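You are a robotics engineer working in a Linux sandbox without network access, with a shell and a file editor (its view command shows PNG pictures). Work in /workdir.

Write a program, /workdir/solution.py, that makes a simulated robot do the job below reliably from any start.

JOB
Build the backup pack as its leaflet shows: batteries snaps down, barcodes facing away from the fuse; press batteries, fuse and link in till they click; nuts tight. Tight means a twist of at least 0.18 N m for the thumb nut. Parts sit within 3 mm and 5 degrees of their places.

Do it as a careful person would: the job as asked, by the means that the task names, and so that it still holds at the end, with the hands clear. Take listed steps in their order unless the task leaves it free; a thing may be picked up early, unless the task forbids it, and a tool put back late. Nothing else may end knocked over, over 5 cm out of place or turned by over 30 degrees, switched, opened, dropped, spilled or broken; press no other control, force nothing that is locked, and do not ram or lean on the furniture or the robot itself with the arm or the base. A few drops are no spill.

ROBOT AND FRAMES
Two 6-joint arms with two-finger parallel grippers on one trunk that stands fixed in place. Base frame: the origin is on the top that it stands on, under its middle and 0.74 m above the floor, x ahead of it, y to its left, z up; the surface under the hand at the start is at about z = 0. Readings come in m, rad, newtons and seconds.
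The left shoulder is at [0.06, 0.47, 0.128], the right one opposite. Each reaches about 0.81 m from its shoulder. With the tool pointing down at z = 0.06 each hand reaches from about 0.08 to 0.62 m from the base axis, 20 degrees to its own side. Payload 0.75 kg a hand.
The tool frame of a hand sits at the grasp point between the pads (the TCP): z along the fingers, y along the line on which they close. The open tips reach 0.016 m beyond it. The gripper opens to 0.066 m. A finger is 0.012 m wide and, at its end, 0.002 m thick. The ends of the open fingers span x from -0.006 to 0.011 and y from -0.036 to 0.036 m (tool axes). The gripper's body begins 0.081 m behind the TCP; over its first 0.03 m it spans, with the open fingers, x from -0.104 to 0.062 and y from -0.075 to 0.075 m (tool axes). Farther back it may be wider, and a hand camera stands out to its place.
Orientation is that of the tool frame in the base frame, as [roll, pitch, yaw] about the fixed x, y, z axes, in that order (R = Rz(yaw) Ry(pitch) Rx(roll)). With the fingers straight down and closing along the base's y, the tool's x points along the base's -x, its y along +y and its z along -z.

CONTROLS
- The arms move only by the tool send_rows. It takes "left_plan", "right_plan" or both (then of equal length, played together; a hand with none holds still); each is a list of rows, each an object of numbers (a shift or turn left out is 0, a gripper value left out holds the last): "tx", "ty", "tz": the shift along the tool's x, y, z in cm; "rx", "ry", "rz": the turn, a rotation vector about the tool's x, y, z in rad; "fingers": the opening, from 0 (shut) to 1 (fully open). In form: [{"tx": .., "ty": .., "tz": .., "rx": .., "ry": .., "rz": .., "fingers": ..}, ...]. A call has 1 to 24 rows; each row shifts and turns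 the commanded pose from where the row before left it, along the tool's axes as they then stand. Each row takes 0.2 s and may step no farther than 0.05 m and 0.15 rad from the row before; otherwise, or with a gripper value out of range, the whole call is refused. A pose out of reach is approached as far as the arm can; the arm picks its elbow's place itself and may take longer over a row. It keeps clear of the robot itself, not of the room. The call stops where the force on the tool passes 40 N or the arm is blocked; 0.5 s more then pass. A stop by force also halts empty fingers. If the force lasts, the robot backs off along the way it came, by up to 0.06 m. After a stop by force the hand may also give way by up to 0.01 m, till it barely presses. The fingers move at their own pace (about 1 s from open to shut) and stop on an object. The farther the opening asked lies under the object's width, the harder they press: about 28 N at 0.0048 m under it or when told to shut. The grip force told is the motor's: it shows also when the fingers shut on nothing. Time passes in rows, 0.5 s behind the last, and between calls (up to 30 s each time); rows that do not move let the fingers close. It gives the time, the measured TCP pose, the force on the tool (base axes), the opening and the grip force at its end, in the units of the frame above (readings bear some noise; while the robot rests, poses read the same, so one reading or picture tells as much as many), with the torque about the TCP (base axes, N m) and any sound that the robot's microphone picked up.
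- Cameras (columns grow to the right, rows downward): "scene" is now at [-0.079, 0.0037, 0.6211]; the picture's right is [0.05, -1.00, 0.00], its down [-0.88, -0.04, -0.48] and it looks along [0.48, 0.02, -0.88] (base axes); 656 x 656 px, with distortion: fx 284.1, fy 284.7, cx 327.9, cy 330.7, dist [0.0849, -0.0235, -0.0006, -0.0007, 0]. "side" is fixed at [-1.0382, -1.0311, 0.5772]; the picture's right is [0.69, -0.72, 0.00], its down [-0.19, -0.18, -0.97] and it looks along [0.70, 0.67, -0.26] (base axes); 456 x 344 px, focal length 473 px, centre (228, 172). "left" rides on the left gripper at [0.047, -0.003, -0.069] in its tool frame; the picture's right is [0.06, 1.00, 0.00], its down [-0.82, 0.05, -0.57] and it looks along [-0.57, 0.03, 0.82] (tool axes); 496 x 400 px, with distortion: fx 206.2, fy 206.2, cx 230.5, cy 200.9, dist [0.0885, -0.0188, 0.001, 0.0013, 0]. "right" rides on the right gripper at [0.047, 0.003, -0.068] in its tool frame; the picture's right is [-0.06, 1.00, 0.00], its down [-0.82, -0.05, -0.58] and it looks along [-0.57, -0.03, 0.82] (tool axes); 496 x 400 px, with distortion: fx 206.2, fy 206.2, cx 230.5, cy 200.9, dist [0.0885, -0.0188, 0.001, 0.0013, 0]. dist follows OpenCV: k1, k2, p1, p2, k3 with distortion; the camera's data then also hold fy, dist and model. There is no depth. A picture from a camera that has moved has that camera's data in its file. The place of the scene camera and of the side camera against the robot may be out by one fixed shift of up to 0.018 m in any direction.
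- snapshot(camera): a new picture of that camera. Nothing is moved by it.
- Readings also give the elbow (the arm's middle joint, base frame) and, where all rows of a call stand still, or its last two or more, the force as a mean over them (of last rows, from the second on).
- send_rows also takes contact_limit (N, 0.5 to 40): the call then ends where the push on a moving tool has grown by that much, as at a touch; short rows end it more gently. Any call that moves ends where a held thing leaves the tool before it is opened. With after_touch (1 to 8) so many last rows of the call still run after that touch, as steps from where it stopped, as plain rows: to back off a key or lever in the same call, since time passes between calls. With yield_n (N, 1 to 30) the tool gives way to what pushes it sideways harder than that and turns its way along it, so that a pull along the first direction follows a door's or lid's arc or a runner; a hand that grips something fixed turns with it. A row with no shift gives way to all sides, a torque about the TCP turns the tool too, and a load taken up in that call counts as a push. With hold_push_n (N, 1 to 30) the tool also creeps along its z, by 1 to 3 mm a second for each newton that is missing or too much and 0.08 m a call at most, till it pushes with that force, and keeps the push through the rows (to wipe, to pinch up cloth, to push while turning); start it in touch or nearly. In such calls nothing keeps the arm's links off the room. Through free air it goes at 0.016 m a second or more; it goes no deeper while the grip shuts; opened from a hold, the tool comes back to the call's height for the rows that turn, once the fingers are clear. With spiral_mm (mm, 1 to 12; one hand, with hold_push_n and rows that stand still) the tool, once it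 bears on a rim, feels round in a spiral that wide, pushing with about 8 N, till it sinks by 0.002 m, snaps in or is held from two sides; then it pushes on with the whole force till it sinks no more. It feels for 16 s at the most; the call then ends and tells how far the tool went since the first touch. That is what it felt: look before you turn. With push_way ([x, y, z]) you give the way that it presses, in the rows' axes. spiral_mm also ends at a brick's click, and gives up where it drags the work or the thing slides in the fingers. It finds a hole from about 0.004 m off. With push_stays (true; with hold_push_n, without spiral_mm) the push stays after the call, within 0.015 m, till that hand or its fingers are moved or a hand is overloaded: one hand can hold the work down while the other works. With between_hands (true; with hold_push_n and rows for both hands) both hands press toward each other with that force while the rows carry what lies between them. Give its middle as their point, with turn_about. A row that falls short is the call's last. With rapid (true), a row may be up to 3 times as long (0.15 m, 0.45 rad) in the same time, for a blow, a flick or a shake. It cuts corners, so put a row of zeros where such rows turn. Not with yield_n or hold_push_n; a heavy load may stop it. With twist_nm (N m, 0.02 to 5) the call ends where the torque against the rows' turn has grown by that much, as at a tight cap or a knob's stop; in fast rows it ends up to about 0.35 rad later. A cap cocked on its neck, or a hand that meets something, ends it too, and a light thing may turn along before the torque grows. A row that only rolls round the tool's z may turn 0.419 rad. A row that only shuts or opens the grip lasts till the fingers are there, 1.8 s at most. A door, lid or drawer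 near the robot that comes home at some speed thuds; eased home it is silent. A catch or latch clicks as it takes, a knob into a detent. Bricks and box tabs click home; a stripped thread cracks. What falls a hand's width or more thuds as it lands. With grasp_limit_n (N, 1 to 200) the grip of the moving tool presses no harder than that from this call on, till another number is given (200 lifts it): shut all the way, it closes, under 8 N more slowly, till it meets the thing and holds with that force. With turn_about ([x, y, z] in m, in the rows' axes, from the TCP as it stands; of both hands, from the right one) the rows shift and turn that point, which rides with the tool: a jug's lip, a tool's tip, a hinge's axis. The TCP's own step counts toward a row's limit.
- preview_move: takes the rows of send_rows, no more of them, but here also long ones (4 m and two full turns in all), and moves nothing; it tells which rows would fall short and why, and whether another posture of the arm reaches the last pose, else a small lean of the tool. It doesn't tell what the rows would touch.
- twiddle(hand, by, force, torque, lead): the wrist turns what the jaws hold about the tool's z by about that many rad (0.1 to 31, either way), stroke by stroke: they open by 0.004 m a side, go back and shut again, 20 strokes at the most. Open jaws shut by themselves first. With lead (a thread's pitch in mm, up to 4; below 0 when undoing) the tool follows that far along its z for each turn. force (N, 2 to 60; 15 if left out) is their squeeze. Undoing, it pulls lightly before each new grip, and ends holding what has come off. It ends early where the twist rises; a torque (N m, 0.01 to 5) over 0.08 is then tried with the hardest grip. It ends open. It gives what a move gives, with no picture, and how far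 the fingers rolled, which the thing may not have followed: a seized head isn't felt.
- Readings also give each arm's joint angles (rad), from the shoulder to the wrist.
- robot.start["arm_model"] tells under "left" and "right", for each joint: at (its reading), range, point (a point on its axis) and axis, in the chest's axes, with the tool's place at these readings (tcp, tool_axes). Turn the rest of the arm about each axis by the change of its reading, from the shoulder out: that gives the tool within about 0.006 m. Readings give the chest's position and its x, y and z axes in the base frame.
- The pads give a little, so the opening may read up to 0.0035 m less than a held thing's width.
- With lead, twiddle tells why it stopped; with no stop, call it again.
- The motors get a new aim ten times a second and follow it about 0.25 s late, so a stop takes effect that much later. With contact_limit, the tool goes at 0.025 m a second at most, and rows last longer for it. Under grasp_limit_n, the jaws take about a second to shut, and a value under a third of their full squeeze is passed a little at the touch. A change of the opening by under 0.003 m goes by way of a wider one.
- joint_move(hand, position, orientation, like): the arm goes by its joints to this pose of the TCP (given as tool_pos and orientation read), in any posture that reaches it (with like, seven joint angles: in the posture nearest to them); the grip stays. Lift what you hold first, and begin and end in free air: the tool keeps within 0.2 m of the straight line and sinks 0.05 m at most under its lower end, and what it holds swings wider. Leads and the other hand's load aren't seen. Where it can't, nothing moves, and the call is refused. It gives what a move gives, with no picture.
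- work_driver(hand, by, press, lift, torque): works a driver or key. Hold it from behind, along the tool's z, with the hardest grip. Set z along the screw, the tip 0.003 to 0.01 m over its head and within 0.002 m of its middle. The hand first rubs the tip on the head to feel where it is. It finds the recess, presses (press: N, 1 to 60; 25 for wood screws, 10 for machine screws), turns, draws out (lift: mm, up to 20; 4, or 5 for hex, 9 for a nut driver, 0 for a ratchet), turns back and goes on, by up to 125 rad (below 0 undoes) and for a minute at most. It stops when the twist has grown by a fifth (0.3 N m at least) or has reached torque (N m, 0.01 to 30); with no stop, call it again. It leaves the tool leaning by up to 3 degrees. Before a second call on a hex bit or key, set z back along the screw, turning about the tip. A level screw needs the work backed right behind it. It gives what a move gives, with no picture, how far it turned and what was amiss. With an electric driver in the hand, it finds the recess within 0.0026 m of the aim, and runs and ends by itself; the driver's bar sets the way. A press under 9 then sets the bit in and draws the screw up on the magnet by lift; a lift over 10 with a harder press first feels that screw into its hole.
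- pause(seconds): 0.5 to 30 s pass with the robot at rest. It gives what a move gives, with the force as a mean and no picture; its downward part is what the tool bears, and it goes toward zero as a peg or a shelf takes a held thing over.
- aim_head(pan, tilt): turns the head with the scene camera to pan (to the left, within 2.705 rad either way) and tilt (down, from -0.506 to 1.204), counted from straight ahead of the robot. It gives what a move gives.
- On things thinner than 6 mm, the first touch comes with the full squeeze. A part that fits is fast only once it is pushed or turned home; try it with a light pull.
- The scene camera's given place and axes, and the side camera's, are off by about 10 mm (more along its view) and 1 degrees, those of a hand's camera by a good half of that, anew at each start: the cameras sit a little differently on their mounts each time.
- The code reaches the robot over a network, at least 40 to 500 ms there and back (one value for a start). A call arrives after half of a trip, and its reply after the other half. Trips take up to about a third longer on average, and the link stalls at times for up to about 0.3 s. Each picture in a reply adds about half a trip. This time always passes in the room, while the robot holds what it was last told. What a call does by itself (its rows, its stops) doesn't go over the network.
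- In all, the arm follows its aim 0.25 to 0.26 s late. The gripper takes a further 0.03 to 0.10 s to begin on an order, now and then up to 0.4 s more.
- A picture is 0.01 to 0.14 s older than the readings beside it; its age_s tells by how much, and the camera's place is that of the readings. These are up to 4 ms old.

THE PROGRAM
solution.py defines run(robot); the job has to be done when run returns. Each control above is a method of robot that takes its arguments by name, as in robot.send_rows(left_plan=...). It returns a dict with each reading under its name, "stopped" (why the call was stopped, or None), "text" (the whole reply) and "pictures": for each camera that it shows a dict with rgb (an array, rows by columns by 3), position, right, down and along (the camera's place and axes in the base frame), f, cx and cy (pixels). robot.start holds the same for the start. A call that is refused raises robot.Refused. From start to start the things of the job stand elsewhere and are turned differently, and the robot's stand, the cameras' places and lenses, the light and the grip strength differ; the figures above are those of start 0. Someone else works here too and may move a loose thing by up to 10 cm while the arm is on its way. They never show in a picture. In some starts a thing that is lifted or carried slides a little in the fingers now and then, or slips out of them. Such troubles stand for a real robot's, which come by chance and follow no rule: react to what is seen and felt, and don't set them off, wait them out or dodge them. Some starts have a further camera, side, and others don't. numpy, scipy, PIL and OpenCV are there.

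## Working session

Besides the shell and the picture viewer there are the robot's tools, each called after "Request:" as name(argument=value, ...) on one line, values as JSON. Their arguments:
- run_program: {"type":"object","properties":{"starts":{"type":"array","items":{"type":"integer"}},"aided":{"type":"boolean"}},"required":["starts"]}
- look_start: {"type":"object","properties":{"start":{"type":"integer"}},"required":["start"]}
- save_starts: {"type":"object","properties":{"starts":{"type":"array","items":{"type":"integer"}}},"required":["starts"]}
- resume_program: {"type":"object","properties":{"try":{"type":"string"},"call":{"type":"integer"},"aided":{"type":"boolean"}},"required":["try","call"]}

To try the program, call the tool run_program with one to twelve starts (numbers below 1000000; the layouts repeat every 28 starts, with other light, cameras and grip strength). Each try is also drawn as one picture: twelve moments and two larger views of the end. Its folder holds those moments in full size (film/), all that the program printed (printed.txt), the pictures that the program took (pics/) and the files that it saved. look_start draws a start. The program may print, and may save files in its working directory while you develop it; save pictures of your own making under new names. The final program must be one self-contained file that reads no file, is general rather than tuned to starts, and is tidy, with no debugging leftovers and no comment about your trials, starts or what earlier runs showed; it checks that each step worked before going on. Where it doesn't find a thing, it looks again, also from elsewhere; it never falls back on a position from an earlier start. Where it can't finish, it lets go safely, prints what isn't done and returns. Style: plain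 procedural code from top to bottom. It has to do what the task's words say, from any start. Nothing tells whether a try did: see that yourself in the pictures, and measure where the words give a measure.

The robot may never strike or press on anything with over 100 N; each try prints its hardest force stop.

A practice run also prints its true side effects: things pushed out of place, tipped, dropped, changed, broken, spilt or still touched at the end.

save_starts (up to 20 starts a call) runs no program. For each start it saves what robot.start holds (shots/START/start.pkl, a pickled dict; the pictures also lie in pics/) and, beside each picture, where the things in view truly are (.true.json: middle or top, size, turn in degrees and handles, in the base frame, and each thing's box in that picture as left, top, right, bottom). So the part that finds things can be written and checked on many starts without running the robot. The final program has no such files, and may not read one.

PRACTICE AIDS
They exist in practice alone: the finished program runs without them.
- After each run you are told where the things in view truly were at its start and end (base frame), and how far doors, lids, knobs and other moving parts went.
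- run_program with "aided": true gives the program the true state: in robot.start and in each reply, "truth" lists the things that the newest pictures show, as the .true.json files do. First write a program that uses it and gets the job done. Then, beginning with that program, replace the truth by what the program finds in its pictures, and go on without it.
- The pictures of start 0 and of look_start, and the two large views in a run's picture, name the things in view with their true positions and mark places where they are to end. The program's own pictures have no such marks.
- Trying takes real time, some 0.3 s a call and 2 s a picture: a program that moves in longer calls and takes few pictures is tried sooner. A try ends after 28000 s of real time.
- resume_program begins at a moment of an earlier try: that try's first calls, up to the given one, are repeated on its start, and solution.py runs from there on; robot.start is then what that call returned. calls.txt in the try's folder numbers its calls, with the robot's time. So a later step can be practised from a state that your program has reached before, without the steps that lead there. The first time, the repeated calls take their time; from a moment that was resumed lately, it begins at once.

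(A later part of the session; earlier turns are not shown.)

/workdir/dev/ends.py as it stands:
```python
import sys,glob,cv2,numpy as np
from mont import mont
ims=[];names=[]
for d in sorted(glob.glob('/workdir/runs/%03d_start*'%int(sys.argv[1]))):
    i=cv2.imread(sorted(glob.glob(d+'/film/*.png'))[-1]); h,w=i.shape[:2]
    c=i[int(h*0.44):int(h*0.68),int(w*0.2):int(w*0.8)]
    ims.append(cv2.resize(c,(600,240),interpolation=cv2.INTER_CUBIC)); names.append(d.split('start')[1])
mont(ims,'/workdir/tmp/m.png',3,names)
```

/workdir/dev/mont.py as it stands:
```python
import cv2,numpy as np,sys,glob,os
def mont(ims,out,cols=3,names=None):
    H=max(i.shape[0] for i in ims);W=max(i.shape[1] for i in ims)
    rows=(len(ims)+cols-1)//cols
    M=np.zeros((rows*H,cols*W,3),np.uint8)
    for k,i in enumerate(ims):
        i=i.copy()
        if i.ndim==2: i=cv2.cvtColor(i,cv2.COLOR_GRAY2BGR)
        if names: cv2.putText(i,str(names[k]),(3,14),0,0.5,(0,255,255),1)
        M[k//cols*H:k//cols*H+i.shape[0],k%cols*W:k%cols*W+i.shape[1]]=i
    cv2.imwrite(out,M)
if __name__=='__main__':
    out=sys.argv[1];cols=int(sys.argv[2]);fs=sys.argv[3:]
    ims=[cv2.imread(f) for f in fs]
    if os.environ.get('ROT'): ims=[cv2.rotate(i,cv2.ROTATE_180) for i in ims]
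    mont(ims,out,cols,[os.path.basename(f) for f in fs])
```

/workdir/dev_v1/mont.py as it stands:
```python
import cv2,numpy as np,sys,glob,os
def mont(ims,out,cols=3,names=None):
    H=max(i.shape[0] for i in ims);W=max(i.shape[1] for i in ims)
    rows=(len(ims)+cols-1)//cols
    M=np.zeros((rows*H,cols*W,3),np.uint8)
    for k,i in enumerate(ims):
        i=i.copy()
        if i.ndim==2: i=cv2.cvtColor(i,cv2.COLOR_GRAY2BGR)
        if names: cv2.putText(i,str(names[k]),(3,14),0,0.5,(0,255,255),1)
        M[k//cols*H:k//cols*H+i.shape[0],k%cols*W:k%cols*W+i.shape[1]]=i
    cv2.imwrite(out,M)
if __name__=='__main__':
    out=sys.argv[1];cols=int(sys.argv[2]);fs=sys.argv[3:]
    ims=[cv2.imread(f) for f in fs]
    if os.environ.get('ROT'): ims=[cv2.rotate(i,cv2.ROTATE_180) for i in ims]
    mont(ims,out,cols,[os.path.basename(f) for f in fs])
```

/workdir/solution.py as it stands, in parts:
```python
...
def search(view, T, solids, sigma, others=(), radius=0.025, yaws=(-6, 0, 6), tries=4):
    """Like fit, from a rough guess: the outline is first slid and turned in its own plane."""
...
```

View /workdir/tmp/m.png

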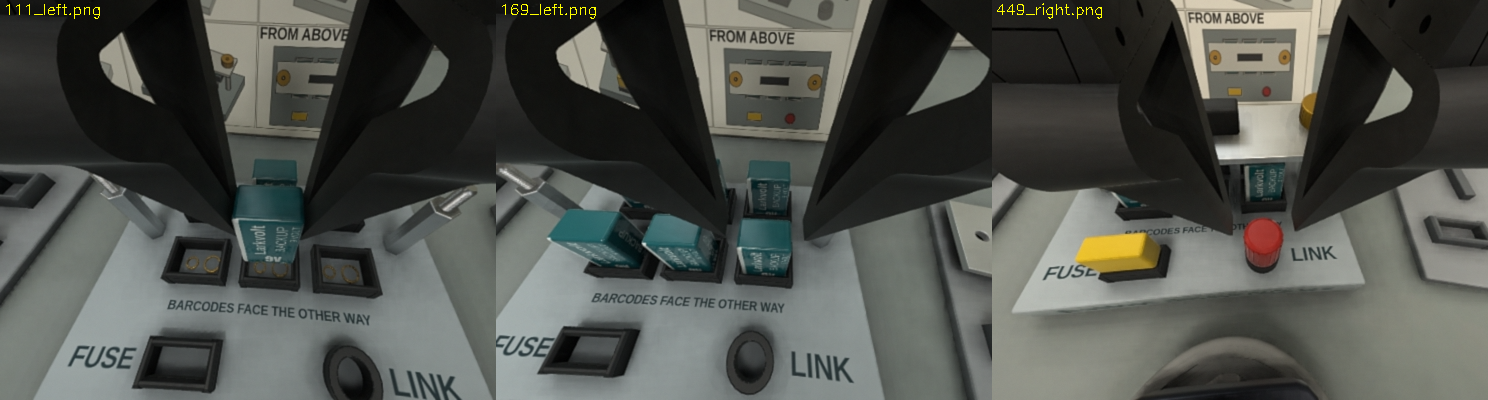

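```bash
cd /workdir/runs/043_start204/pics; ROT=1 python3 /workdir/dev/mont.py /workdir/tmp/m.png 3 185_right.png 192_right.png 204_right.png 214_right.png 225_right.png 233_right.png; sed -n '160,185p' ../calls.txt | tr '\n' ';'
```

```text
160 251.4 s send_rows;161 251.5 s snapshot;162 253.6 s send_rows;163 254.6 s send_rows;164 256.4 s send_rows;165 265.0 s send_rows;166 266.4 s send_rows;167 267.6 s send_rows;168 268.5 s joint_move;169 272.1 s send_rows;170 272.3 s snapshot;171 276.5 s send_rows;172 276.6 s snapshot;173 278.7 s send_rows;174 280.4 s send_rows;175 281.4 s send_rows;176 282.6 s send_rows;177 284.0 s send_rows;178 286.4 s send_rows;179 286.5 s snapshot;180 295.9 s send_rows;181 298.1 s send_rows;182 298.2 s snapshot;183 302.3 s send_rows;184 302.4 s snapshot;185 307.3 s send_rows;
```

View /workdir/tmp/m.png

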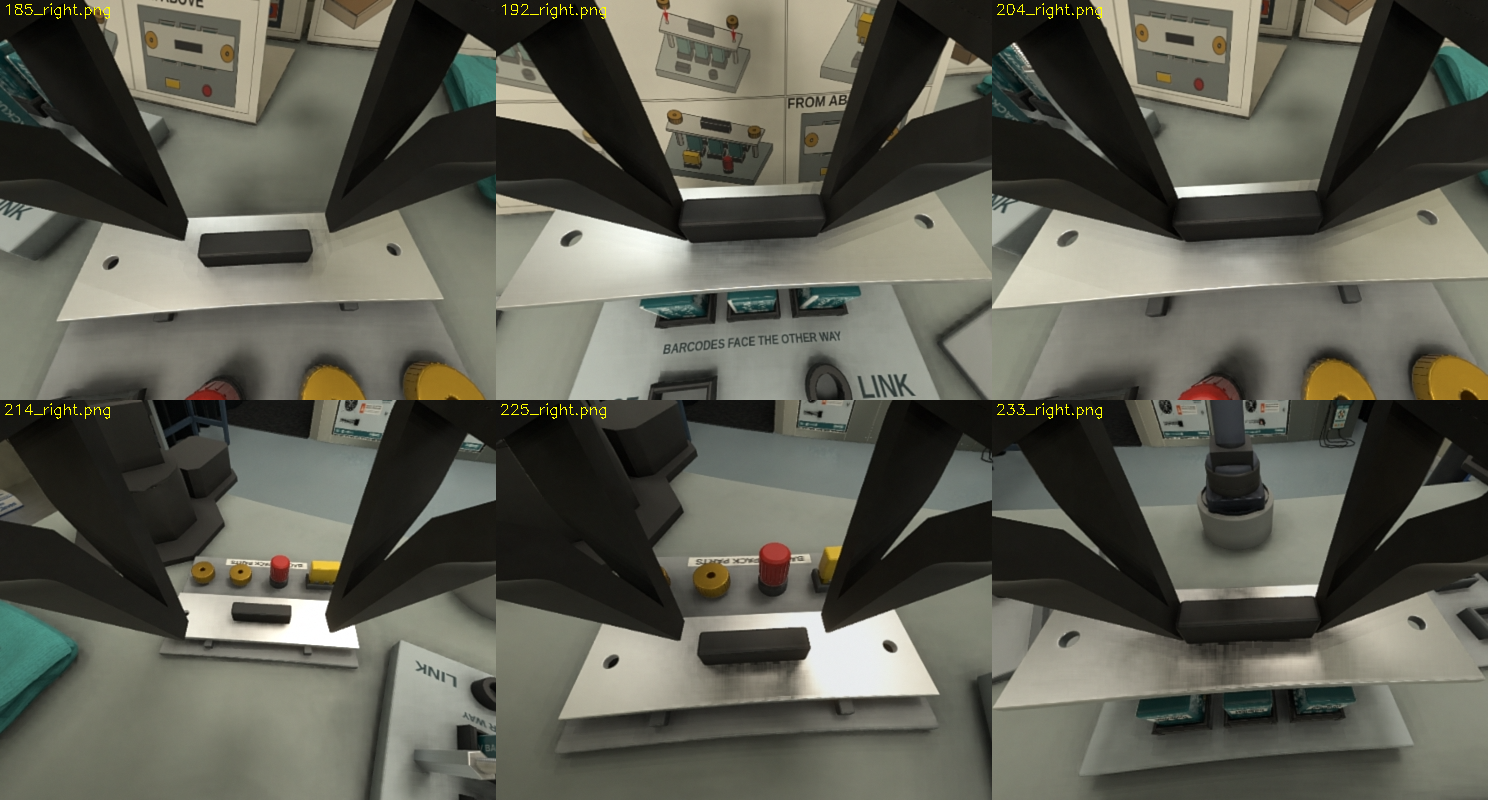

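```bash
cd /workdir; cp solution.py tmp/solution_final_v6.py; md5sum solution.py; cat runs/039*/log.txt runs/04[01]*/log.txt | grep tighten | python3 -c "
import sys,re,numpy as np
v=[sorted(map(float,re.search(r'\[(.*)\]',l).group(1).split()))[-2:] for l in sys.stdin]; v=np.array(v); print(len(v),'second highest twist min %.2f, highest max %.2f'%(v[:,0].min(),v[:,1].max()), np.sort(v[:,0])[:6])"
```

```text
6ed08a8c642b478412fde7fcbbb79277  solution.py
36 second highest twist min 0.32, highest max 0.60 [0.32 0.35 0.39 0.39 0.4  0.4 ]
```

Request:
run_program(starts=[213,214,215,216,217,218,219,220,221,222,223,224])

```text
start 213: the program ran to its end; ended at 713 s after 415 calls; force stops 0; side effects: none; picture: runs/044_start213/film.png
truly, at the start (base frame, m): backup pack base middle [0.175, 0.001, 0.043], turned -84.0 degrees; clamp plate middle [0.194, -0.235, 0.028], turned -86.0 degrees; backup battery middle [0.195, 0.346, 0.032], turned -94.0 degrees; backup battery middle [0.191, 0.287, 0.032], turned 86.0 degrees; backup battery middle [0.186, 0.227, 0.032], turned -94.0 degrees; backup battery middle [0.14, 0.351, 0.032], turned 86.0 degrees; backup battery middle [0.136, 0.291, 0.032], turned -94.0 degrees; backup battery middle [0.132, 0.231, 0.032], turned -94.0 degrees; thumb nut middle [0.132, -0.27, 0.016], turned 94.0 degrees; thumb nut middle [0.135, -0.317, 0.016], turned 94.0 degrees; fuse carrier middle [0.125, -0.17, 0.025], turned -86.0 degrees; link plug middle [0.128, -0.222, 0.027], turned 94.0 degrees; backup pack leaflet middle [0.389, 0.024, 0.133], turned -93.0 degrees; clamp board middle [0.161, -0.238, 0.009], turned -86.0 degrees; battery board middle [0.156, 0.289, 0.011], turned -94.0 degrees; vacuum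 head leaflet middle [0.621, 0.02, 0.133], turned -90.0 degrees
truly, at the end (base frame, m): backup pack base middle [0.176, 0.001, 0.043], turned -84.0 degrees; clamp plate middle [0.195, 0.002, 0.081], turned -84.0 degrees; backup battery middle [0.212, 0.049, 0.045], turned -84.0 degrees; backup battery middle [0.217, 0.005, 0.045], turned -84.0 degrees; backup battery middle [0.221, -0.038, 0.045], turned -84.0 degrees; backup battery middle [0.17, 0.044, 0.045], turned -84.0 degrees; backup battery middle [0.175, 0.001, 0.045], turned -84.0 degrees; backup battery middle [0.179, -0.043, 0.045], turned -84.0 degrees; thumb nut middle [0.204, -0.078, 0.082], turned 15.0 degrees; thumb nut middle [0.187, 0.085, 0.082], turned 151.0 degrees; fuse carrier middle [0.123, 0.036, 0.038], turned -84.0 degrees; link plug middle [0.131, -0.044, 0.039], turned 96.0 degrees; battery board middle [0.156, 0.29, 0.011], turned -94.0 degrees; clamp board middle [0.161, -0.238, 0.009], turned -86.0 degrees; yellow t-shirt middle [0.315, 0.52, 0.011], its own corners (two of the hem, then the upper outer ends) [[0.435, 0.543, 0.013], [0.433, 0.478, 0.009], [0.347, 0.449, 0.009], [0.348, 0.592, 0.011]], the middle of its top edge [0.44, 0.522, 0.008], 27% lying open; teal t-shirt middle [0.366, -0.48, 0.011], its own corners (two of the hem, then the upper outer ends) [[0.485, -0.457, 0.013], [0.483, -0.522, 0.009], [0.397, -0.551, 0.009], [0.398, -0.408, 0.011]], the middle of its top edge [0.491, -0.478, 0.008], 28% lying open
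The backup pack is built.

start 214: the program ran to its end; ended at 713 s after 400 calls; force stops 0; side effects: none; picture: runs/044_start214/film.png
truly, at the start (base frame, m): backup pack base middle [0.176, 0.039, 0.043], turned -93.0 degrees; clamp plate middle [0.192, -0.223, 0.028], turned -86.0 degrees; backup battery middle [0.196, 0.36, 0.032], turned -93.0 degrees; backup battery middle [0.193, 0.3, 0.032], turned 87.0 degrees; backup battery middle [0.189, 0.24, 0.032], turned -93.0 degrees; backup battery middle [0.141, 0.363, 0.032], turned 87.0 degrees; backup battery middle [0.138, 0.303, 0.032], turned -93.0 degrees; backup battery middle [0.134, 0.244, 0.032], turned -93.0 degrees; thumb nut middle [0.13, -0.257, 0.016], turned 94.0 degrees; thumb nut middle [0.133, -0.304, 0.016], turned 94.0 degrees; fuse carrier middle [0.123, -0.157, 0.025], turned -86.0 degrees; link plug middle [0.126, -0.209, 0.027], turned 94.0 degrees; teal t-shirt middle [0.365, -0.481, 0.011], its own corners (two of the hem, then the upper outer ends) [[0.485, -0.457, 0.013], [0.483, -0.522, 0.009], [0.397, -0.551, 0.009], [0.398, -0.408, 0.011]], the middle of its top edge [0.49, -0.478, 0.008], 28% lying open; box leaflet middle [0.621, -0.412, 0.133], turned -90.0 degrees; yellow t-shirt middle [0.315, 0.519, 0.011], its own corners (two of the hem, then the upper outer ends) [[0.435, 0.543, 0.013], [0.433, 0.478, 0.009], [0.347, 0.449, 0.009], [0.348, 0.592, 0.011]], the middle of its top edge [0.44, 0.522, 0.008], 27% lying open; battery board middle [0.158, 0.302, 0.011], turned -93.0 degrees
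truly, at the end (base frame, m): backup pack base middle [0.176, 0.039, 0.043], turned -93.0 degrees; clamp plate middle [0.195, 0.037, 0.081], turned -93.0 degrees; backup battery middle [0.219, 0.081, 0.045], turned -93.0 degrees; backup battery middle [0.217, 0.037, 0.045], turned -93.0 degrees; backup battery middle [0.177, 0.083, 0.045], turned -93.0 degrees; backup battery middle [0.175, 0.039, 0.045], turned -93.0 degrees; backup battery middle [0.173, -0.005, 0.045], turned -93.0 degrees; thumb nut middle [0.192, -0.044, 0.082], turned -36.0 degrees; thumb nut middle [0.2, 0.12, 0.082], turned -37.0 degrees; fuse carrier middle [0.129, 0.081, 0.038], turned -93.0 degrees; link plug middle [0.125, 0.001, 0.04], turned 88.0 degrees; battery board middle [0.157, 0.303, 0.011], turned -93.0 degrees; clamp board middle [0.159, -0.225, 0.009], turned -86.0 degrees; teal t-shirt middle [0.365, -0.481, 0.011], its own corners (two of the hem, then the upper outer ends) [[0.485, -0.457, 0.013], [0.483, -0.522, 0.009], [0.397, -0.551, 0.009], [0.398, -0.408, 0.011]], the middle of its top edge [0.49, -0.478, 0.008], 28% lying open; yellow t-shirt middle [0.315, 0.519, 0.011], its own corners (two of the hem, then the upper outer ends) [[0.435, 0.543, 0.013], [0.433, 0.478, 0.009], [0.347, 0.449, 0.009], [0.348, 0.592, 0.011]], the middle of its top edge [0.44, 0.522, 0.008], 27% lying open; backup pack leaflet middle [0.385, 0.014, 0.133], turned -89.0 degrees
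The backup pack is built.

start 215: the program ran to its end; ended at 640 s after 370 calls; force stops 0; side effects: none; picture: runs/044_start215/film.png
truly, at the start (base frame, m): backup pack base middle [0.204, -0.025, 0.043], turned -89.0 degrees; clamp plate middle [0.195, -0.253, 0.028], turned -93.0 degrees; backup battery middle [0.188, 0.363, 0.032], turned -86.0 degrees; backup battery middle [0.192, 0.303, 0.032], turned 94.0 degrees; backup battery middle [0.197, 0.243, 0.032], turned -86.0 degrees; backup battery middle [0.133, 0.358, 0.032], turned 94.0 degrees; backup battery middle [0.138, 0.299, 0.032], turned -86.0 degrees; backup battery middle [0.142, 0.239, 0.032], turned -86.0 degrees; thumb nut middle [0.128, -0.28, 0.016], turned 87.0 degrees; thumb nut middle [0.126, -0.327, 0.016], turned 87.0 degrees; fuse carrier middle [0.133, -0.18, 0.025], turned -93.0 degrees; link plug middle [0.131, -0.232, 0.027], turned 87.0 degrees; backup pack leaflet middle [0.401, 0.03, 0.133], turned -89.0 degrees; battery board middle [0.157, 0.3, 0.011], turned -86.0 degrees; clamp board middle [0.162, -0.251, 0.009], turned -93.0 degrees; vacuum head leaflet middle [0.621, 0.02, 0.133], turned -90.0 degrees
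truly, at the end (base frame, m): backup pack base middle [0.204, -0.025, 0.043], turned -89.0 degrees; clamp plate middle [0.223, -0.024, 0.081], turned -89.0 degrees; backup battery middle [0.244, 0.02, 0.045], turned -89.0 degrees; backup battery middle [0.245, -0.024, 0.045], turned -89.0 degrees; backup battery middle [0.246, -0.068, 0.045], turned -89.0 degrees; backup battery middle [0.202, 0.019, 0.045], turned -89.0 degrees; backup battery middle [0.203, -0.025, 0.045], turned -89.0 degrees; backup battery middle [0.204, -0.069, 0.045], turned -88.0 degrees; thumb nut middle [0.226, -0.107, 0.082], turned -29.0 degrees; thumb nut middle [0.222, 0.057, 0.082], turned 99.0 degrees; fuse carrier middle [0.154, 0.014, 0.038], turned -88.0 degrees; link plug middle [0.155, -0.066, 0.04], turned 91.0 degrees; battery board middle [0.157, 0.301, 0.011], turned -86.0 degrees; clamp board middle [0.161, -0.251, 0.009], turned -93.0 degrees; yellow t-shirt middle [0.315, 0.52, 0.011], its own corners (two of the hem, then the upper outer ends) [[0.435, 0.543, 0.013], [0.433, 0.478, 0.009], [0.347, 0.449, 0.009], [0.348, 0.592, 0.011]], the middle of its top edge [0.44, 0.522, 0.008], 27% lying open; teal t-shirt middle [0.366, -0.48, 0.011], its own corners (two of the hem, then the upper outer ends) [[0.485, -0.457, 0.013], [0.483, -0.522, 0.009], [0.397, -0.551, 0.009], [0.398, -0.408, 0.011]], the middle of its top edge [0.491, -0.478, 0.008], 28% lying open
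The backup pack is built.

start 216: the program ran to its end; ended at 669 s after 390 calls; force stops 0; side effects: none; picture: runs/044_start216/film.png
truly, at the start (base frame, m): backup pack base middle [0.15, 0.049, 0.043], turned -98.0 degrees; clamp plate middle [0.167, -0.241, 0.028], turned -88.0 degrees; backup battery middle [0.194, 0.366, 0.032], turned -92.0 degrees; backup battery middle [0.192, 0.306, 0.032], turned 88.0 degrees; backup battery middle [0.189, 0.246, 0.032], turned -92.0 degrees; backup battery middle [0.139, 0.368, 0.032], turned 88.0 degrees; backup battery middle [0.137, 0.308, 0.032], turned -92.0 degrees; backup battery middle [0.134, 0.248, 0.032], turned -92.0 degrees; thumb nut middle [0.103, -0.273, 0.016], turned 92.0 degrees; thumb nut middle [0.104, -0.32, 0.016], turned 92.0 degrees; fuse carrier middle [0.1, -0.173, 0.025], turned -88.0 degrees; link plug middle [0.101, -0.225, 0.027], turned 92.0 degrees; teal t-shirt middle [0.365, -0.481, 0.011], its own corners (two of the hem, then the upper outer ends) [[0.485, -0.457, 0.013], [0.483, -0.522, 0.009], [0.397, -0.551, 0.009], [0.398, -0.408, 0.011]], the middle of its top edge [0.49, -0.478, 0.008], 28% lying open; yellow t-shirt middle [0.315, 0.519, 0.011], its own corners (two of the hem, then the upper outer ends) [[0.435, 0.543, 0.013], [0.433, 0.478, 0.009], [0.347, 0.449, 0.009], [0.348, 0.592, 0.011]], the middle of its top edge [0.44, 0.522, 0.008], 27% lying open; box leaflet middle [0.621, -0.412, 0.133], turned -90.0 degrees; battery board middle [0.157, 0.308, 0.011], turned -92.0 degrees
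truly, at the end (base frame, m): backup pack base middle [0.15, 0.049, 0.043], turned -98.0 degrees; clamp plate middle [0.169, 0.046, 0.081], turned -98.0 degrees; backup battery middle [0.197, 0.087, 0.045], turned -98.0 degrees; backup battery middle [0.191, 0.043, 0.045], turned -98.0 degrees; backup battery middle [0.185, -0.001, 0.045], turned -98.0 degrees; backup battery middle [0.155, 0.092, 0.045], turned -98.0 degrees; backup battery middle [0.149, 0.049, 0.045], turned -98.0 degrees; backup battery middle [0.143, 0.005, 0.045], turned -98.0 degrees; thumb nut middle [0.158, -0.035, 0.082], turned -38.0 degrees; thumb nut middle [0.181, 0.127, 0.082], turned 126.0 degrees; fuse carrier middle [0.107, 0.095, 0.038], turned -98.0 degrees; link plug middle [0.096, 0.016, 0.039], turned 82.0 degrees; battery board middle [0.157, 0.308, 0.011], turned -92.0 degrees; clamp board middle [0.134, -0.242, 0.009], turned -88.0 degrees; yellow t-shirt middle [0.315, 0.519, 0.011], its own corners (two of the hem, then the upper outer ends) [[0.435, 0.543, 0.013], [0.433, 0.478, 0.009], [0.347, 0.449, 0.009], [0.348, 0.592, 0.011]], the middle of its top edge [0.44, 0.522, 0.008], 27% lying open; teal t-shirt middle [0.365, -0.481, 0.011], its own corners (two of the hem, then the upper outer ends) [[0.485, -0.457, 0.013], [0.483, -0.522, 0.009], [0.397, -0.551, 0.009], [0.398, -0.408, 0.011]], the middle of its top edge [0.49, -0.478, 0.008], 28% lying open
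The backup pack is built.

start 217: the program ran to its end; ended at 702 s after 395 calls; force stops 0; side effects: none; picture: runs/044_start217/film.png
truly, at the start (base frame, m): backup pack base middle [0.165, 0.004, 0.043], turned -67.0 degrees; clamp plate middle [0.193, -0.235, 0.028], turned -90.0 degrees; backup battery middle [0.195, 0.35, 0.032], turned -90.0 degrees; backup battery middle [0.195, 0.29, 0.032], turned 90.0 degrees; backup battery middle [0.195, 0.23, 0.032], turned -90.0 degrees; backup battery middle [0.14, 0.35, 0.032], turned 90.0 degrees; backup battery middle [0.14, 0.29, 0.032], turned -90.0 degrees; backup battery middle [0.14, 0.23, 0.032], turned -90.0 degrees; thumb nut middle [0.128, -0.265, 0.016], turned 90.0 degrees; thumb nut middle [0.129, -0.312, 0.016], turned 90.0 degrees; fuse carrier middle [0.128, -0.165, 0.025], turned -90.0 degrees; link plug middle [0.128, -0.217, 0.027], turned 90.0 degrees; backup pack leaflet middle [0.4, -0.011, 0.133], turned -92.0 degrees; clamp board middle [0.16, -0.235, 0.009], turned -90.0 degrees; battery board middle [0.16, 0.29, 0.011], turned -90.0 degrees; vacuum head leaflet middle [0.621, 0.02, 0.133], turned -90.0 degrees
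truly, at the end (base frame, m): backup pack base middle [0.165, 0.004, 0.043], turned -68.0 degrees; clamp plate middle [0.183, 0.01, 0.081], turned -68.0 degrees; backup battery middle [0.186, 0.06, 0.045], turned -67.0 degrees; backup battery middle [0.202, 0.019, 0.045], turned -68.0 degrees; backup battery middle [0.219, -0.021, 0.045], turned -68.0 degrees; backup battery middle [0.147, 0.044, 0.045], turned -68.0 degrees; backup battery middle [0.164, 0.003, 0.045], turned -68.0 degrees; backup battery middle [0.18, -0.037, 0.045], turned -68.0 degrees; thumb nut middle [0.214, -0.065, 0.082], turned -18.0 degrees; thumb nut middle [0.152, 0.087, 0.082], turned 1.0 degrees; fuse carrier middle [0.104, 0.022, 0.038], turned -68.0 degrees; link plug middle [0.134, -0.052, 0.039], turned 113.0 degrees; battery board middle [0.16, 0.291, 0.011], turned -90.0 degrees; clamp board middle [0.16, -0.235, 0.009], turned -90.0 degrees; yellow t-shirt middle [0.315, 0.52, 0.011], its own corners (two of the hem, then the upper outer ends) [[0.435, 0.543, 0.013], [0.433, 0.478, 0.009], [0.347, 0.449, 0.009], [0.348, 0.592, 0.011]], the middle of its top edge [0.44, 0.522, 0.008], 27% lying open; teal t-shirt middle [0.366, -0.48, 0.011], its own corners (two of the hem, then the upper outer ends) [[0.485, -0.457, 0.013], [0.483, -0.522, 0.009], [0.397, -0.551, 0.009], [0.398, -0.408, 0.011]], the middle of its top edge [0.491, -0.478, 0.008], 28% lying open
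the nut has slipped out of the fingers
The backup pack is built.

start 218: the program ran to its end; ended at 681 s after 389 calls; force stops 0; side effects: none; picture: runs/044_start218/film.png
truly, at the start (base frame, m): backup pack base middle [0.146, 0.025, 0.043], turned -89.0 degrees; clamp plate middle [0.161, -0.229, 0.028], turned -62.0 degrees; backup battery middle [0.195, 0.35, 0.032], turned -90.0 degrees; backup battery middle [0.195, 0.29, 0.032], turned 90.0 degrees; backup battery middle [0.195, 0.23, 0.032], turned -90.0 degrees; backup battery middle [0.14, 0.35, 0.032], turned 90.0 degrees; backup battery middle [0.14, 0.29, 0.032], turned -90.0 degrees; backup battery middle [0.14, 0.23, 0.032], turned -90.0 degrees; thumb nut middle [0.118, -0.286, 0.016], turned 118.0 degrees; thumb nut middle [0.14, -0.327, 0.016], turned 118.0 degrees; fuse carrier middle [0.071, -0.198, 0.025], turned -62.0 degrees; link plug middle [0.096, -0.244, 0.027], turned 118.0 degrees; backup pack leaflet middle [0.388, -0.05, 0.133], turned -84.0 degrees; yellow t-shirt middle [0.315, 0.52, 0.011], its own corners (two of the hem, then the upper outer ends) [[0.435, 0.543, 0.013], [0.433, 0.478, 0.009], [0.347, 0.449, 0.009], [0.348, 0.592, 0.011]], the middle of its top edge [0.44, 0.522, 0.008], 27% lying open; clamp board middle [0.132, -0.244, 0.009], turned -62.0 degrees; vacuum head leaflet middle [0.621, 0.02, 0.133], turned -90.0 degrees
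truly, at the end (base frame, m): backup pack base middle [0.146, 0.025, 0.043], turned -89.0 degrees; clamp plate middle [0.165, 0.025, 0.081], turned -89.0 degrees; backup battery middle [0.187, 0.07, 0.045], turned -89.0 degrees; backup battery middle [0.187, 0.026, 0.045], turned -89.0 degrees; backup battery middle [0.188, -0.018, 0.045], turned -89.0 degrees; backup battery middle [0.145, 0.069, 0.045], turned -90.0 degrees; backup battery middle [0.145, 0.025, 0.045], turned -89.0 degrees; backup battery middle [0.146, -0.019, 0.045], turned -89.0 degrees; thumb nut middle [0.167, -0.057, 0.082], turned 14.0 degrees; thumb nut middle [0.165, 0.107, 0.082], turned -122.0 degrees; fuse carrier middle [0.097, 0.064, 0.038], turned -90.0 degrees; link plug middle [0.098, -0.016, 0.04], turned 91.0 degrees; battery board middle [0.16, 0.291, 0.011], turned -90.0 degrees; clamp board middle [0.132, -0.245, 0.009], turned -62.0 degrees; teal t-shirt middle [0.366, -0.48, 0.011], its own corners (two of the hem, then the upper outer ends) [[0.485, -0.457, 0.013], [0.483, -0.522, 0.009], [0.397, -0.551, 0.009], [0.398, -0.408, 0.011]], the middle of its top edge [0.491, -0.478, 0.008], 28% lying open; yellow t-shirt middle [0.315, 0.52, 0.011], its own corners (two of the hem, then the upper outer ends) [[0.435, 0.543, 0.013], [0.433, 0.478, 0.009], [0.347, 0.449, 0.009], [0.348, 0.592, 0.011]], the middle of its top edge [0.44, 0.522, 0.008], 27% lying open
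The backup pack is built.

start 219: the program ran to its end; ended at 662 s after 393 calls; force stops 0; side effects: none; picture: runs/044_start219/film.png
truly, at the start (base frame, m): backup pack base middle [0.153, 0.024, 0.043], turned -77.0 degrees; clamp plate middle [0.164, -0.239, 0.028], turned -97.0 degrees; backup battery middle [0.195, 0.35, 0.032], turned -90.0 degrees; backup battery middle [0.195, 0.29, 0.032], turned 90.0 degrees; backup battery middle [0.195, 0.23, 0.032], turned -90.0 degrees; backup battery middle [0.14, 0.35, 0.032], turned 90.0 degrees; backup battery middle [0.14, 0.29, 0.032], turned -90.0 degrees; backup battery middle [0.14, 0.23, 0.032], turned -90.0 degrees; thumb nut middle [0.096, -0.262, 0.016], turned 83.0 degrees; thumb nut middle [0.091, -0.308, 0.016], turned 83.0 degrees; fuse carrier middle [0.108, -0.162, 0.025], turned -97.0 degrees; link plug middle [0.102, -0.214, 0.027], turned 83.0 degrees; backup pack leaflet middle [0.374, -0.028, 0.133], turned -87.0 degrees; clamp board middle [0.132, -0.235, 0.009], turned -97.0 degrees; vacuum head leaflet middle [0.621, 0.02, 0.133], turned -90.0 degrees; yellow t-shirt middle [0.315, 0.52, 0.011], its own corners (two of the hem, then the upper outer ends) [[0.435, 0.543, 0.013], [0.433, 0.478, 0.009], [0.347, 0.449, 0.009], [0.348, 0.592, 0.011]], the middle of its top edge [0.44, 0.522, 0.008], 27% lying open
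truly, at the end (base frame, m): backup pack base middle [0.153, 0.023, 0.043], turned -77.0 degrees; clamp plate middle [0.172, 0.027, 0.081], turned -77.0 degrees; backup battery middle [0.184, 0.075, 0.045], turned -78.0 degrees; backup battery middle [0.193, 0.032, 0.045], turned -77.0 degrees; backup battery middle [0.203, -0.01, 0.045], turned -77.0 degrees; backup battery middle [0.143, 0.067, 0.045], turned -77.0 degrees; backup battery middle [0.152, 0.023, 0.045], turned -77.0 degrees; backup battery middle [0.162, -0.02, 0.045], turned -77.0 degrees; thumb nut middle [0.191, -0.052, 0.082], turned -17.0 degrees; thumb nut middle [0.155, 0.108, 0.082], turned 119.0 degrees; fuse carrier middle [0.097, 0.052, 0.038], turned -77.0 degrees; link plug middle [0.114, -0.026, 0.039], turned 102.0 degrees; battery board middle [0.16, 0.29, 0.011], turned -90.0 degrees; clamp board middle [0.131, -0.236, 0.009], turned -96.0 degrees; yellow t-shirt middle [0.315, 0.52, 0.011], its own corners (two of the hem, then the upper outer ends) [[0.435, 0.543, 0.013], [0.433, 0.478, 0.009], [0.347, 0.449, 0.009], [0.348, 0.592, 0.011]], the middle of its top edge [0.44, 0.522, 0.008], 27% lying open; teal t-shirt middle [0.366, -0.48, 0.011], its own corners (two of the hem, then the upper outer ends) [[0.485, -0.457, 0.013], [0.483, -0.522, 0.009], [0.397, -0.551, 0.009], [0.398, -0.408, 0.011]], the middle of its top edge [0.491, -0.478, 0.008], 28% lying open
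The backup pack is built.

start 220: the program ran to its end; ended at 780 s after 414 calls; force stops 0; side effects: none; picture: runs/044_start220/film.png
truly, at the start (base frame, m): backup pack base middle [0.166, -0.022, 0.043], turned -89.0 degrees; clamp plate middle [0.189, -0.25, 0.028], turned -91.0 degrees; backup battery middle [0.195, 0.35, 0.032], turned -90.0 degrees; backup battery middle [0.195, 0.29, 0.032], turned 90.0 degrees; backup battery middle [0.195, 0.23, 0.032], turned -90.0 degrees; backup battery middle [0.14, 0.35, 0.032], turned 90.0 degrees; backup battery middle [0.14, 0.29, 0.032], turned -90.0 degrees; backup battery middle [0.14, 0.23, 0.032], turned -90.0 degrees; thumb nut middle [0.124, -0.278, 0.016], turned 89.0 degrees; thumb nut middle [0.123, -0.325, 0.016], turned 89.0 degrees; fuse carrier middle [0.126, -0.178, 0.025], turned -91.0 degrees; link plug middle [0.125, -0.23, 0.027], turned 89.0 degrees; backup pack leaflet middle [0.364, -0.059, 0.133], turned -90.0 degrees; clamp board middle [0.156, -0.249, 0.009], turned -91.0 degrees; vacuum head leaflet middle [0.621, 0.02, 0.133], turned -90.0 degrees; battery board middle [0.16, 0.29, 0.011], turned -90.0 degrees
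truly, at the end (base frame, m): backup pack base middle [0.166, -0.022, 0.043], turned -90.0 degrees; clamp plate middle [0.187, -0.023, 0.081], turned -90.0 degrees; backup battery middle [0.207, 0.022, 0.045], turned -90.0 degrees; backup battery middle [0.207, -0.022, 0.045], turned -89.0 degrees; backup battery middle [0.207, -0.066, 0.045], turned -90.0 degrees; backup battery middle [0.164, 0.022, 0.045], turned -90.0 degrees; backup battery middle [0.165, -0.022, 0.045], turned -89.0 degrees; backup battery middle [0.165, -0.066, 0.045], turned -90.0 degrees; thumb nut middle [0.186, -0.104, 0.082], turned -83.0 degrees; thumb nut middle [0.185, 0.06, 0.082], turned 149.0 degrees; fuse carrier middle [0.117, 0.017, 0.038], turned -90.0 degrees; link plug middle [0.117, -0.063, 0.04], turned 90.0 degrees; battery board middle [0.16, 0.291, 0.011], turned -90.0 degrees; clamp board middle [0.156, -0.25, 0.009], turned -91.0 degrees; yellow t-shirt middle [0.315, 0.52, 0.011], its own corners (two of the hem, then the upper outer ends) [[0.435, 0.543, 0.013], [0.433, 0.478, 0.009], [0.347, 0.449, 0.009], [0.348, 0.592, 0.011]], the middle of its top edge [0.44, 0.522, 0.008], 27% lying open; teal t-shirt middle [0.366, -0.48, 0.011], its own corners (two of the hem, then the upper outer ends) [[0.485, -0.457, 0.013], [0.483, -0.522, 0.009], [0.397, -0.551, 0.009], [0.398, -0.408, 0.011]], the middle of its top edge [0.491, -0.478, 0.008], 28% lying open
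The backup pack is built.

start 221: the program ran to its end; ended at 914 s after 497 calls; force stops 0; side effects: none; picture: runs/044_start221/film.png
truly, at the start (base frame, m): backup pack base middle [0.16, 0.014, 0.043], turned -96.0 degrees; clamp plate middle [0.197, -0.244, 0.028], turned -81.0 degrees; backup battery middle [0.194, 0.362, 0.032], turned -88.0 degrees; backup battery middle [0.196, 0.302, 0.032], turned 92.0 degrees; backup battery middle [0.198, 0.242, 0.032], turned -88.0 degrees; backup battery middle [0.139, 0.36, 0.032], turned 92.0 degrees; backup battery middle [0.141, 0.3, 0.032], turned -88.0 degrees; backup battery middle [0.143, 0.24, 0.032], turned -88.0 degrees; thumb nut middle [0.138, -0.284, 0.016], turned 99.0 degrees; thumb nut middle [0.145, -0.331, 0.016], turned 99.0 degrees; fuse carrier middle [0.122, -0.186, 0.025], turned -81.0 degrees; link plug middle [0.13, -0.237, 0.027], turned 99.0 degrees; backup pack leaflet middle [0.397, -0.029, 0.133], turned -93.0 degrees; yellow t-shirt middle [0.315, 0.519, 0.011], its own corners (two of the hem, then the upper outer ends) [[0.435, 0.543, 0.013], [0.433, 0.478, 0.009], [0.347, 0.449, 0.009], [0.348, 0.592, 0.011]], the middle of its top edge [0.44, 0.522, 0.008], 27% lying open; battery board middle [0.161, 0.301, 0.011], turned -88.0 degrees; clamp board middle [0.165, -0.25, 0.009], turned -81.0 degrees
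truly, at the end (base frame, m): backup pack base middle [0.16, 0.014, 0.043], turned -96.0 degrees; clamp plate middle [0.18, 0.013, 0.081], turned -96.0 degrees; backup battery middle [0.205, 0.054, 0.045], turned -96.0 degrees; backup battery middle [0.201, 0.01, 0.045], turned -95.0 degrees; backup battery middle [0.197, -0.033, 0.045], turned -96.0 degrees; backup battery middle [0.164, 0.058, 0.045], turned -95.0 degrees; backup battery middle [0.159, 0.015, 0.045], turned -95.0 degrees; backup battery middle [0.155, -0.029, 0.045], turned -95.0 degrees; thumb nut middle [0.172, -0.069, 0.082], turned -15.0 degrees; thumb nut middle [0.188, 0.094, 0.082], turned 145.0 degrees; fuse carrier middle [0.115, 0.059, 0.038], turned -96.0 degrees; link plug middle [0.108, -0.021, 0.04], turned 85.0 degrees; battery board middle [0.161, 0.301, 0.011], turned -88.0 degrees; clamp board middle [0.164, -0.25, 0.009], turned -81.0 degrees; yellow t-shirt middle [0.315, 0.519, 0.011], its own corners (two of the hem, then the upper outer ends) [[0.435, 0.543, 0.013], [0.433, 0.478, 0.009], [0.347, 0.449, 0.009], [0.348, 0.592, 0.011]], the middle of its top edge [0.44, 0.522, 0.008], 27% lying open; teal t-shirt middle [0.365, -0.481, 0.011], its own corners (two of the hem, then the upper outer ends) [[0.485, -0.457, 0.013], [0.483, -0.522, 0.009], [0.397, -0.551, 0.009], [0.398, -0.408, 0.011]], the middle of its top edge [0.49, -0.478, 0.008], 28% lying open
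the battery has slipped out of the fingers
the battery has slipped out of the fingers
the battery has caught on the rim of its socket
The backup pack is built.

start 222: the program ran to its end; ended at 709 s after 403 calls; force stops 0; side effects: none; picture: runs/044_start222/film.png
truly, at the start (base frame, m): backup pack base middle [0.163, 0.036, 0.043], turned -94.0 degrees; clamp plate middle [0.145, -0.237, 0.028], turned -92.0 degrees; backup battery middle [0.186, 0.364, 0.032], turned -85.0 degrees; backup battery middle [0.192, 0.305, 0.032], turned 95.0 degrees; backup battery middle [0.197, 0.245, 0.032], turned -85.0 degrees; backup battery middle [0.132, 0.359, 0.032], turned 95.0 degrees; backup battery middle [0.137, 0.3, 0.032], turned -85.0 degrees; backup battery middle [0.142, 0.24, 0.032], turned -85.0 degrees; thumb nut middle [0.078, -0.265, 0.016], turned 88.0 degrees; thumb nut middle [0.077, -0.312, 0.016], turned 88.0 degrees; fuse carrier middle [0.082, -0.165, 0.025], turned -92.0 degrees; link plug middle [0.08, -0.217, 0.027], turned 88.0 degrees; teal t-shirt middle [0.365, -0.481, 0.011], its own corners (two of the hem, then the upper outer ends) [[0.485, -0.457, 0.013], [0.483, -0.522, 0.009], [0.397, -0.551, 0.009], [0.398, -0.408, 0.011]], the middle of its top edge [0.49, -0.478, 0.008], 28% lying open; box leaflet middle [0.621, -0.412, 0.133], turned -90.0 degrees; yellow t-shirt middle [0.315, 0.519, 0.011], its own corners (two of the hem, then the upper outer ends) [[0.435, 0.543, 0.013], [0.433, 0.478, 0.009], [0.347, 0.449, 0.009], [0.348, 0.592, 0.011]], the middle of its top edge [0.44, 0.522, 0.008], 27% lying open; battery board middle [0.157, 0.301, 0.011], turned -85.0 degrees
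truly, at the end (base frame, m): backup pack base middle [0.163, 0.036, 0.043], turned -94.0 degrees; clamp plate middle [0.183, 0.034, 0.081], turned -94.0 degrees; backup battery middle [0.207, 0.077, 0.045], turned -94.0 degrees; backup battery middle [0.204, 0.033, 0.045], turned -94.0 degrees; backup battery middle [0.201, -0.01, 0.045], turned -95.0 degrees; backup battery middle [0.165, 0.08, 0.045], turned -94.0 degrees; backup battery middle [0.162, 0.036, 0.045], turned -94.0 degrees; backup battery middle [0.159, -0.008, 0.045], turned -93.0 degrees; thumb nut middle [0.178, -0.047, 0.082], turned -31.0 degrees; thumb nut middle [0.189, 0.117, 0.082], turned -168.0 degrees; fuse carrier middle [0.117, 0.079, 0.038], turned -93.0 degrees; link plug middle [0.112, 0.0, 0.039], turned 86.0 degrees; battery board middle [0.157, 0.302, 0.011], turned -85.0 degrees; clamp board middle [0.112, -0.237, 0.009], turned -92.0 degrees; yellow t-shirt middle [0.315, 0.519, 0.011], its own corners (two of the hem, then the upper outer ends) [[0.435, 0.543, 0.013], [0.433, 0.478, 0.009], [0.347, 0.449, 0.009], [0.348, 0.592, 0.011]], the middle of its top edge [0.44, 0.522, 0.008], 27% lying open; teal t-shirt middle [0.365, -0.481, 0.011], its own corners (two of the hem, then the upper outer ends) [[0.485, -0.457, 0.013], [0.483, -0.522, 0.009], [0.397, -0.551, 0.009], [0.398, -0.408, 0.011]], the middle of its top edge [0.49, -0.478, 0.008], 28% lying open
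The backup pack is built.

start 223: the program ran to its end; ended at 706 s after 400 calls; force stops 0; side effects: none; picture: runs/044_start223/film.png
truly, at the start (base frame, m): backup pack base middle [0.174, -0.009, 0.043], turned -78.0 degrees; clamp plate middle [0.158, -0.247, 0.028], turned -90.0 degrees; backup battery middle [0.198, 0.343, 0.032], turned -91.0 degrees; backup battery middle [0.197, 0.283, 0.032], turned 89.0 degrees; backup battery middle [0.196, 0.223, 0.032], turned -91.0 degrees; backup battery middle [0.143, 0.343, 0.032], turned 89.0 degrees; backup battery middle [0.142, 0.283, 0.032], turned -91.0 degrees; backup battery middle [0.141, 0.223, 0.032], turned -91.0 degrees; thumb nut middle [0.093, -0.277, 0.016], turned 90.0 degrees; thumb nut middle [0.093, -0.324, 0.016], turned 90.0 degrees; fuse carrier middle [0.094, -0.177, 0.025], turned -90.0 degrees; link plug middle [0.093, -0.229, 0.027], turned 90.0 degrees; backup pack leaflet middle [0.402, 0.127, 0.133], turned -89.0 degrees; clamp board middle [0.125, -0.247, 0.009], turned -90.0 degrees; vacuum head leaflet middle [0.621, 0.02, 0.133], turned -90.0 degrees; battery board middle [0.162, 0.283, 0.011], turned -91.0 degrees
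truly, at the end (base frame, m): backup pack base middle [0.174, -0.009, 0.043], turned -78.0 degrees; clamp plate middle [0.193, -0.005, 0.081], turned -78.0 degrees; backup battery middle [0.205, 0.043, 0.045], turned -78.0 degrees; backup battery middle [0.214, 0.0, 0.045], turned -78.0 degrees; backup battery middle [0.223, -0.043, 0.045], turned -78.0 degrees; backup battery middle [0.164, 0.034, 0.046], turned -78.0 degrees; backup battery middle [0.173, -0.009, 0.045], turned -78.0 degrees; backup battery middle [0.182, -0.052, 0.045], turned -77.0 degrees; thumb nut middle [0.211, -0.085, 0.082], turned -20.0 degrees; thumb nut middle [0.176, 0.076, 0.082], turned 119.0 degrees; fuse carrier middle [0.118, 0.02, 0.038], turned -78.0 degrees; link plug middle [0.134, -0.058, 0.039], turned 120.0 degrees; battery board middle [0.162, 0.283, 0.011], turned -91.0 degrees; clamp board middle [0.125, -0.247, 0.009], turned -90.0 degrees; yellow t-shirt middle [0.315, 0.519, 0.011], its own corners (two of the hem, then the upper outer ends) [[0.435, 0.543, 0.013], [0.433, 0.478, 0.009], [0.347, 0.449, 0.009], [0.348, 0.592, 0.011]], the middle of its top edge [0.44, 0.522, 0.008], 27% lying open; teal t-shirt middle [0.365, -0.481, 0.011], its own corners (two of the hem, then the upper outer ends) [[0.485, -0.457, 0.013], [0.483, -0.522, 0.009], [0.397, -0.551, 0.009], [0.398, -0.408, 0.011]], the middle of its top edge [0.49, -0.478, 0.008], 28% lying open
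The backup pack is built.

start 224: the program ran to its end; ended at 908 s after 436 calls; force stops 0; side effects: none; picture: runs/044_start224/film.png
truly, at the start (base frame, m): backup pack base middle [0.157, 0.02, 0.043], turned -89.0 degrees; clamp plate middle [0.167, -0.235, 0.028], turned -88.0 degrees; backup battery middle [0.196, 0.346, 0.032], turned -95.0 degrees; backup battery middle [0.191, 0.286, 0.032], turned 85.0 degrees; backup battery middle [0.186, 0.226, 0.032], turned -95.0 degrees; backup battery middle [0.141, 0.35, 0.032], turned 85.0 degrees; backup battery middle [0.136, 0.29, 0.032], turned -95.0 degrees; backup battery middle [0.131, 0.23, 0.032], turned -95.0 degrees; thumb nut middle [0.103, -0.267, 0.016], turned 92.0 degrees; thumb nut middle [0.105, -0.314, 0.016], turned 92.0 degrees; fuse carrier middle [0.099, -0.167, 0.025], turned -88.0 degrees; link plug middle [0.101, -0.219, 0.027], turned 92.0 degrees; backup pack leaflet middle [0.368, 0.001, 0.133], turned -90.0 degrees; vacuum head leaflet middle [0.621, 0.02, 0.133], turned -90.0 degrees; battery board middle [0.156, 0.289, 0.011], turned -95.0 degrees; clamp board middle [0.134, -0.236, 0.009], turned -88.0 degrees
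truly, at the end (base frame, m): backup pack base middle [0.157, 0.02, 0.043], turned -89.0 degrees; clamp plate middle [0.176, 0.019, 0.081], turned -89.0 degrees; backup battery middle [0.197, 0.065, 0.045], turned -89.0 degrees; backup battery middle [0.198, 0.02, 0.045], turned -89.0 degrees; backup battery middle [0.198, -0.023, 0.045], turned -89.0 degrees; backup battery middle [0.155, 0.064, 0.045], turned -89.0 degrees; backup battery middle [0.156, 0.02, 0.045], turned -89.0 degrees; backup battery middle [0.156, -0.024, 0.045], turned -89.0 degrees; thumb nut middle [0.178, -0.062, 0.082], turned -87.0 degrees; thumb nut middle [0.175, 0.102, 0.082], turned 143.0 degrees; fuse carrier middle [0.107, 0.059, 0.038], turned -89.0 degrees; link plug middle [0.108, -0.021, 0.04], turned 91.0 degrees; battery board middle [0.156, 0.289, 0.011], turned -94.0 degrees; clamp board middle [0.134, -0.236, 0.009], turned -88.0 degrees; teal t-shirt middle [0.365, -0.481, 0.011], its own corners (two of the hem, then the upper outer ends) [[0.485, -0.457, 0.013], [0.483, -0.522, 0.009], [0.397, -0.551, 0.009], [0.398, -0.408, 0.011]], the middle of its top edge [0.49, -0.478, 0.008], 28% lying open; yellow t-shirt middle [0.315, 0.519, 0.011], its own corners (two of the hem, then the upper outer ends) [[0.435, 0.543, 0.013], [0.433, 0.478, 0.009], [0.347, 0.449, 0.009], [0.348, 0.592, 0.011]], the middle of its top edge [0.44, 0.522, 0.008], 27% lying open
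the battery has caught on the rim of its socket
The backup pack is built.
```

```bash
cd /workdir; md5sum solution.py; wc -l solution.py; ls runs | tail -20; cd dev; python3 ends.py 44; ls -la ../tmp/m.png; ls ../runs/044_start214/pics | head -100
```

```text
6ed08a8c642b478412fde7fcbbb79277  solution.py
1989 solution.py
043_start205
043_start206
043_start207
043_start208
043_start209
043_start210
043_start211
043_start212
044_start213
044_start214
044_start215
044_start216
044_start217
044_start218
044_start219
044_start220
044_start221
044_start222
044_start223
044_start224
-rw-r--r-- 1 agent agent 1961298 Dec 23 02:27 ../tmp/m.png
000_left.json
000_left.png
000_right.json
000_right.png
000_scene.json
000_scene.png
000_side.json
000_side.png
008_scene.json
008_scene.png
010_left.json
010_left.png
013_left.json
013_left.png
015_right.json
015_right.png
017_right.json
017_right.png
020_right.json
020_right.png
022_right.json
022_right.png
025_right.json
025_right.png
029_left.json
029_left.png
031_left.json
031_left.png
034_left.json
034_left.png
038_left.json
038_left.png
040_left.json
040_left.png
049_left.json
049_left.png
059_left.json
059_left.png
063_left.json
063_left.png
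067_left.json
067_left.png
069_left.json
069_left.png
077_left.json
077_left.png
085_left.json
085_left.png
088_left.json
088_left.png
090_left.json
090_left.png
097_left.json
097_left.png
107_left.json
107_left.png
109_left.json
109_left.png
116_left.json
116_left.png
127_left.json
127_left.png
130_left.json
130_left.png
132_left.json
132_left.png
139_left.json
139_left.png
141_left.json
141_left.png
149_left.json
149_left.png
151_left.json
151_left.png
158_left.json
158_left.png
165_left.json
165_left.png
168_left.json
168_left.png
170_left.json
170_left.png
177_left.json
177_left.png
185_left.json
185_left.png
189_right.json
189_right.png
195_right.json
195_right.png
203_right.json
203_right.png
206_right.json
206_right.png
208_right.json
208_right.png
214_right.json
214_right.png
232_right.json
232_right.png
```

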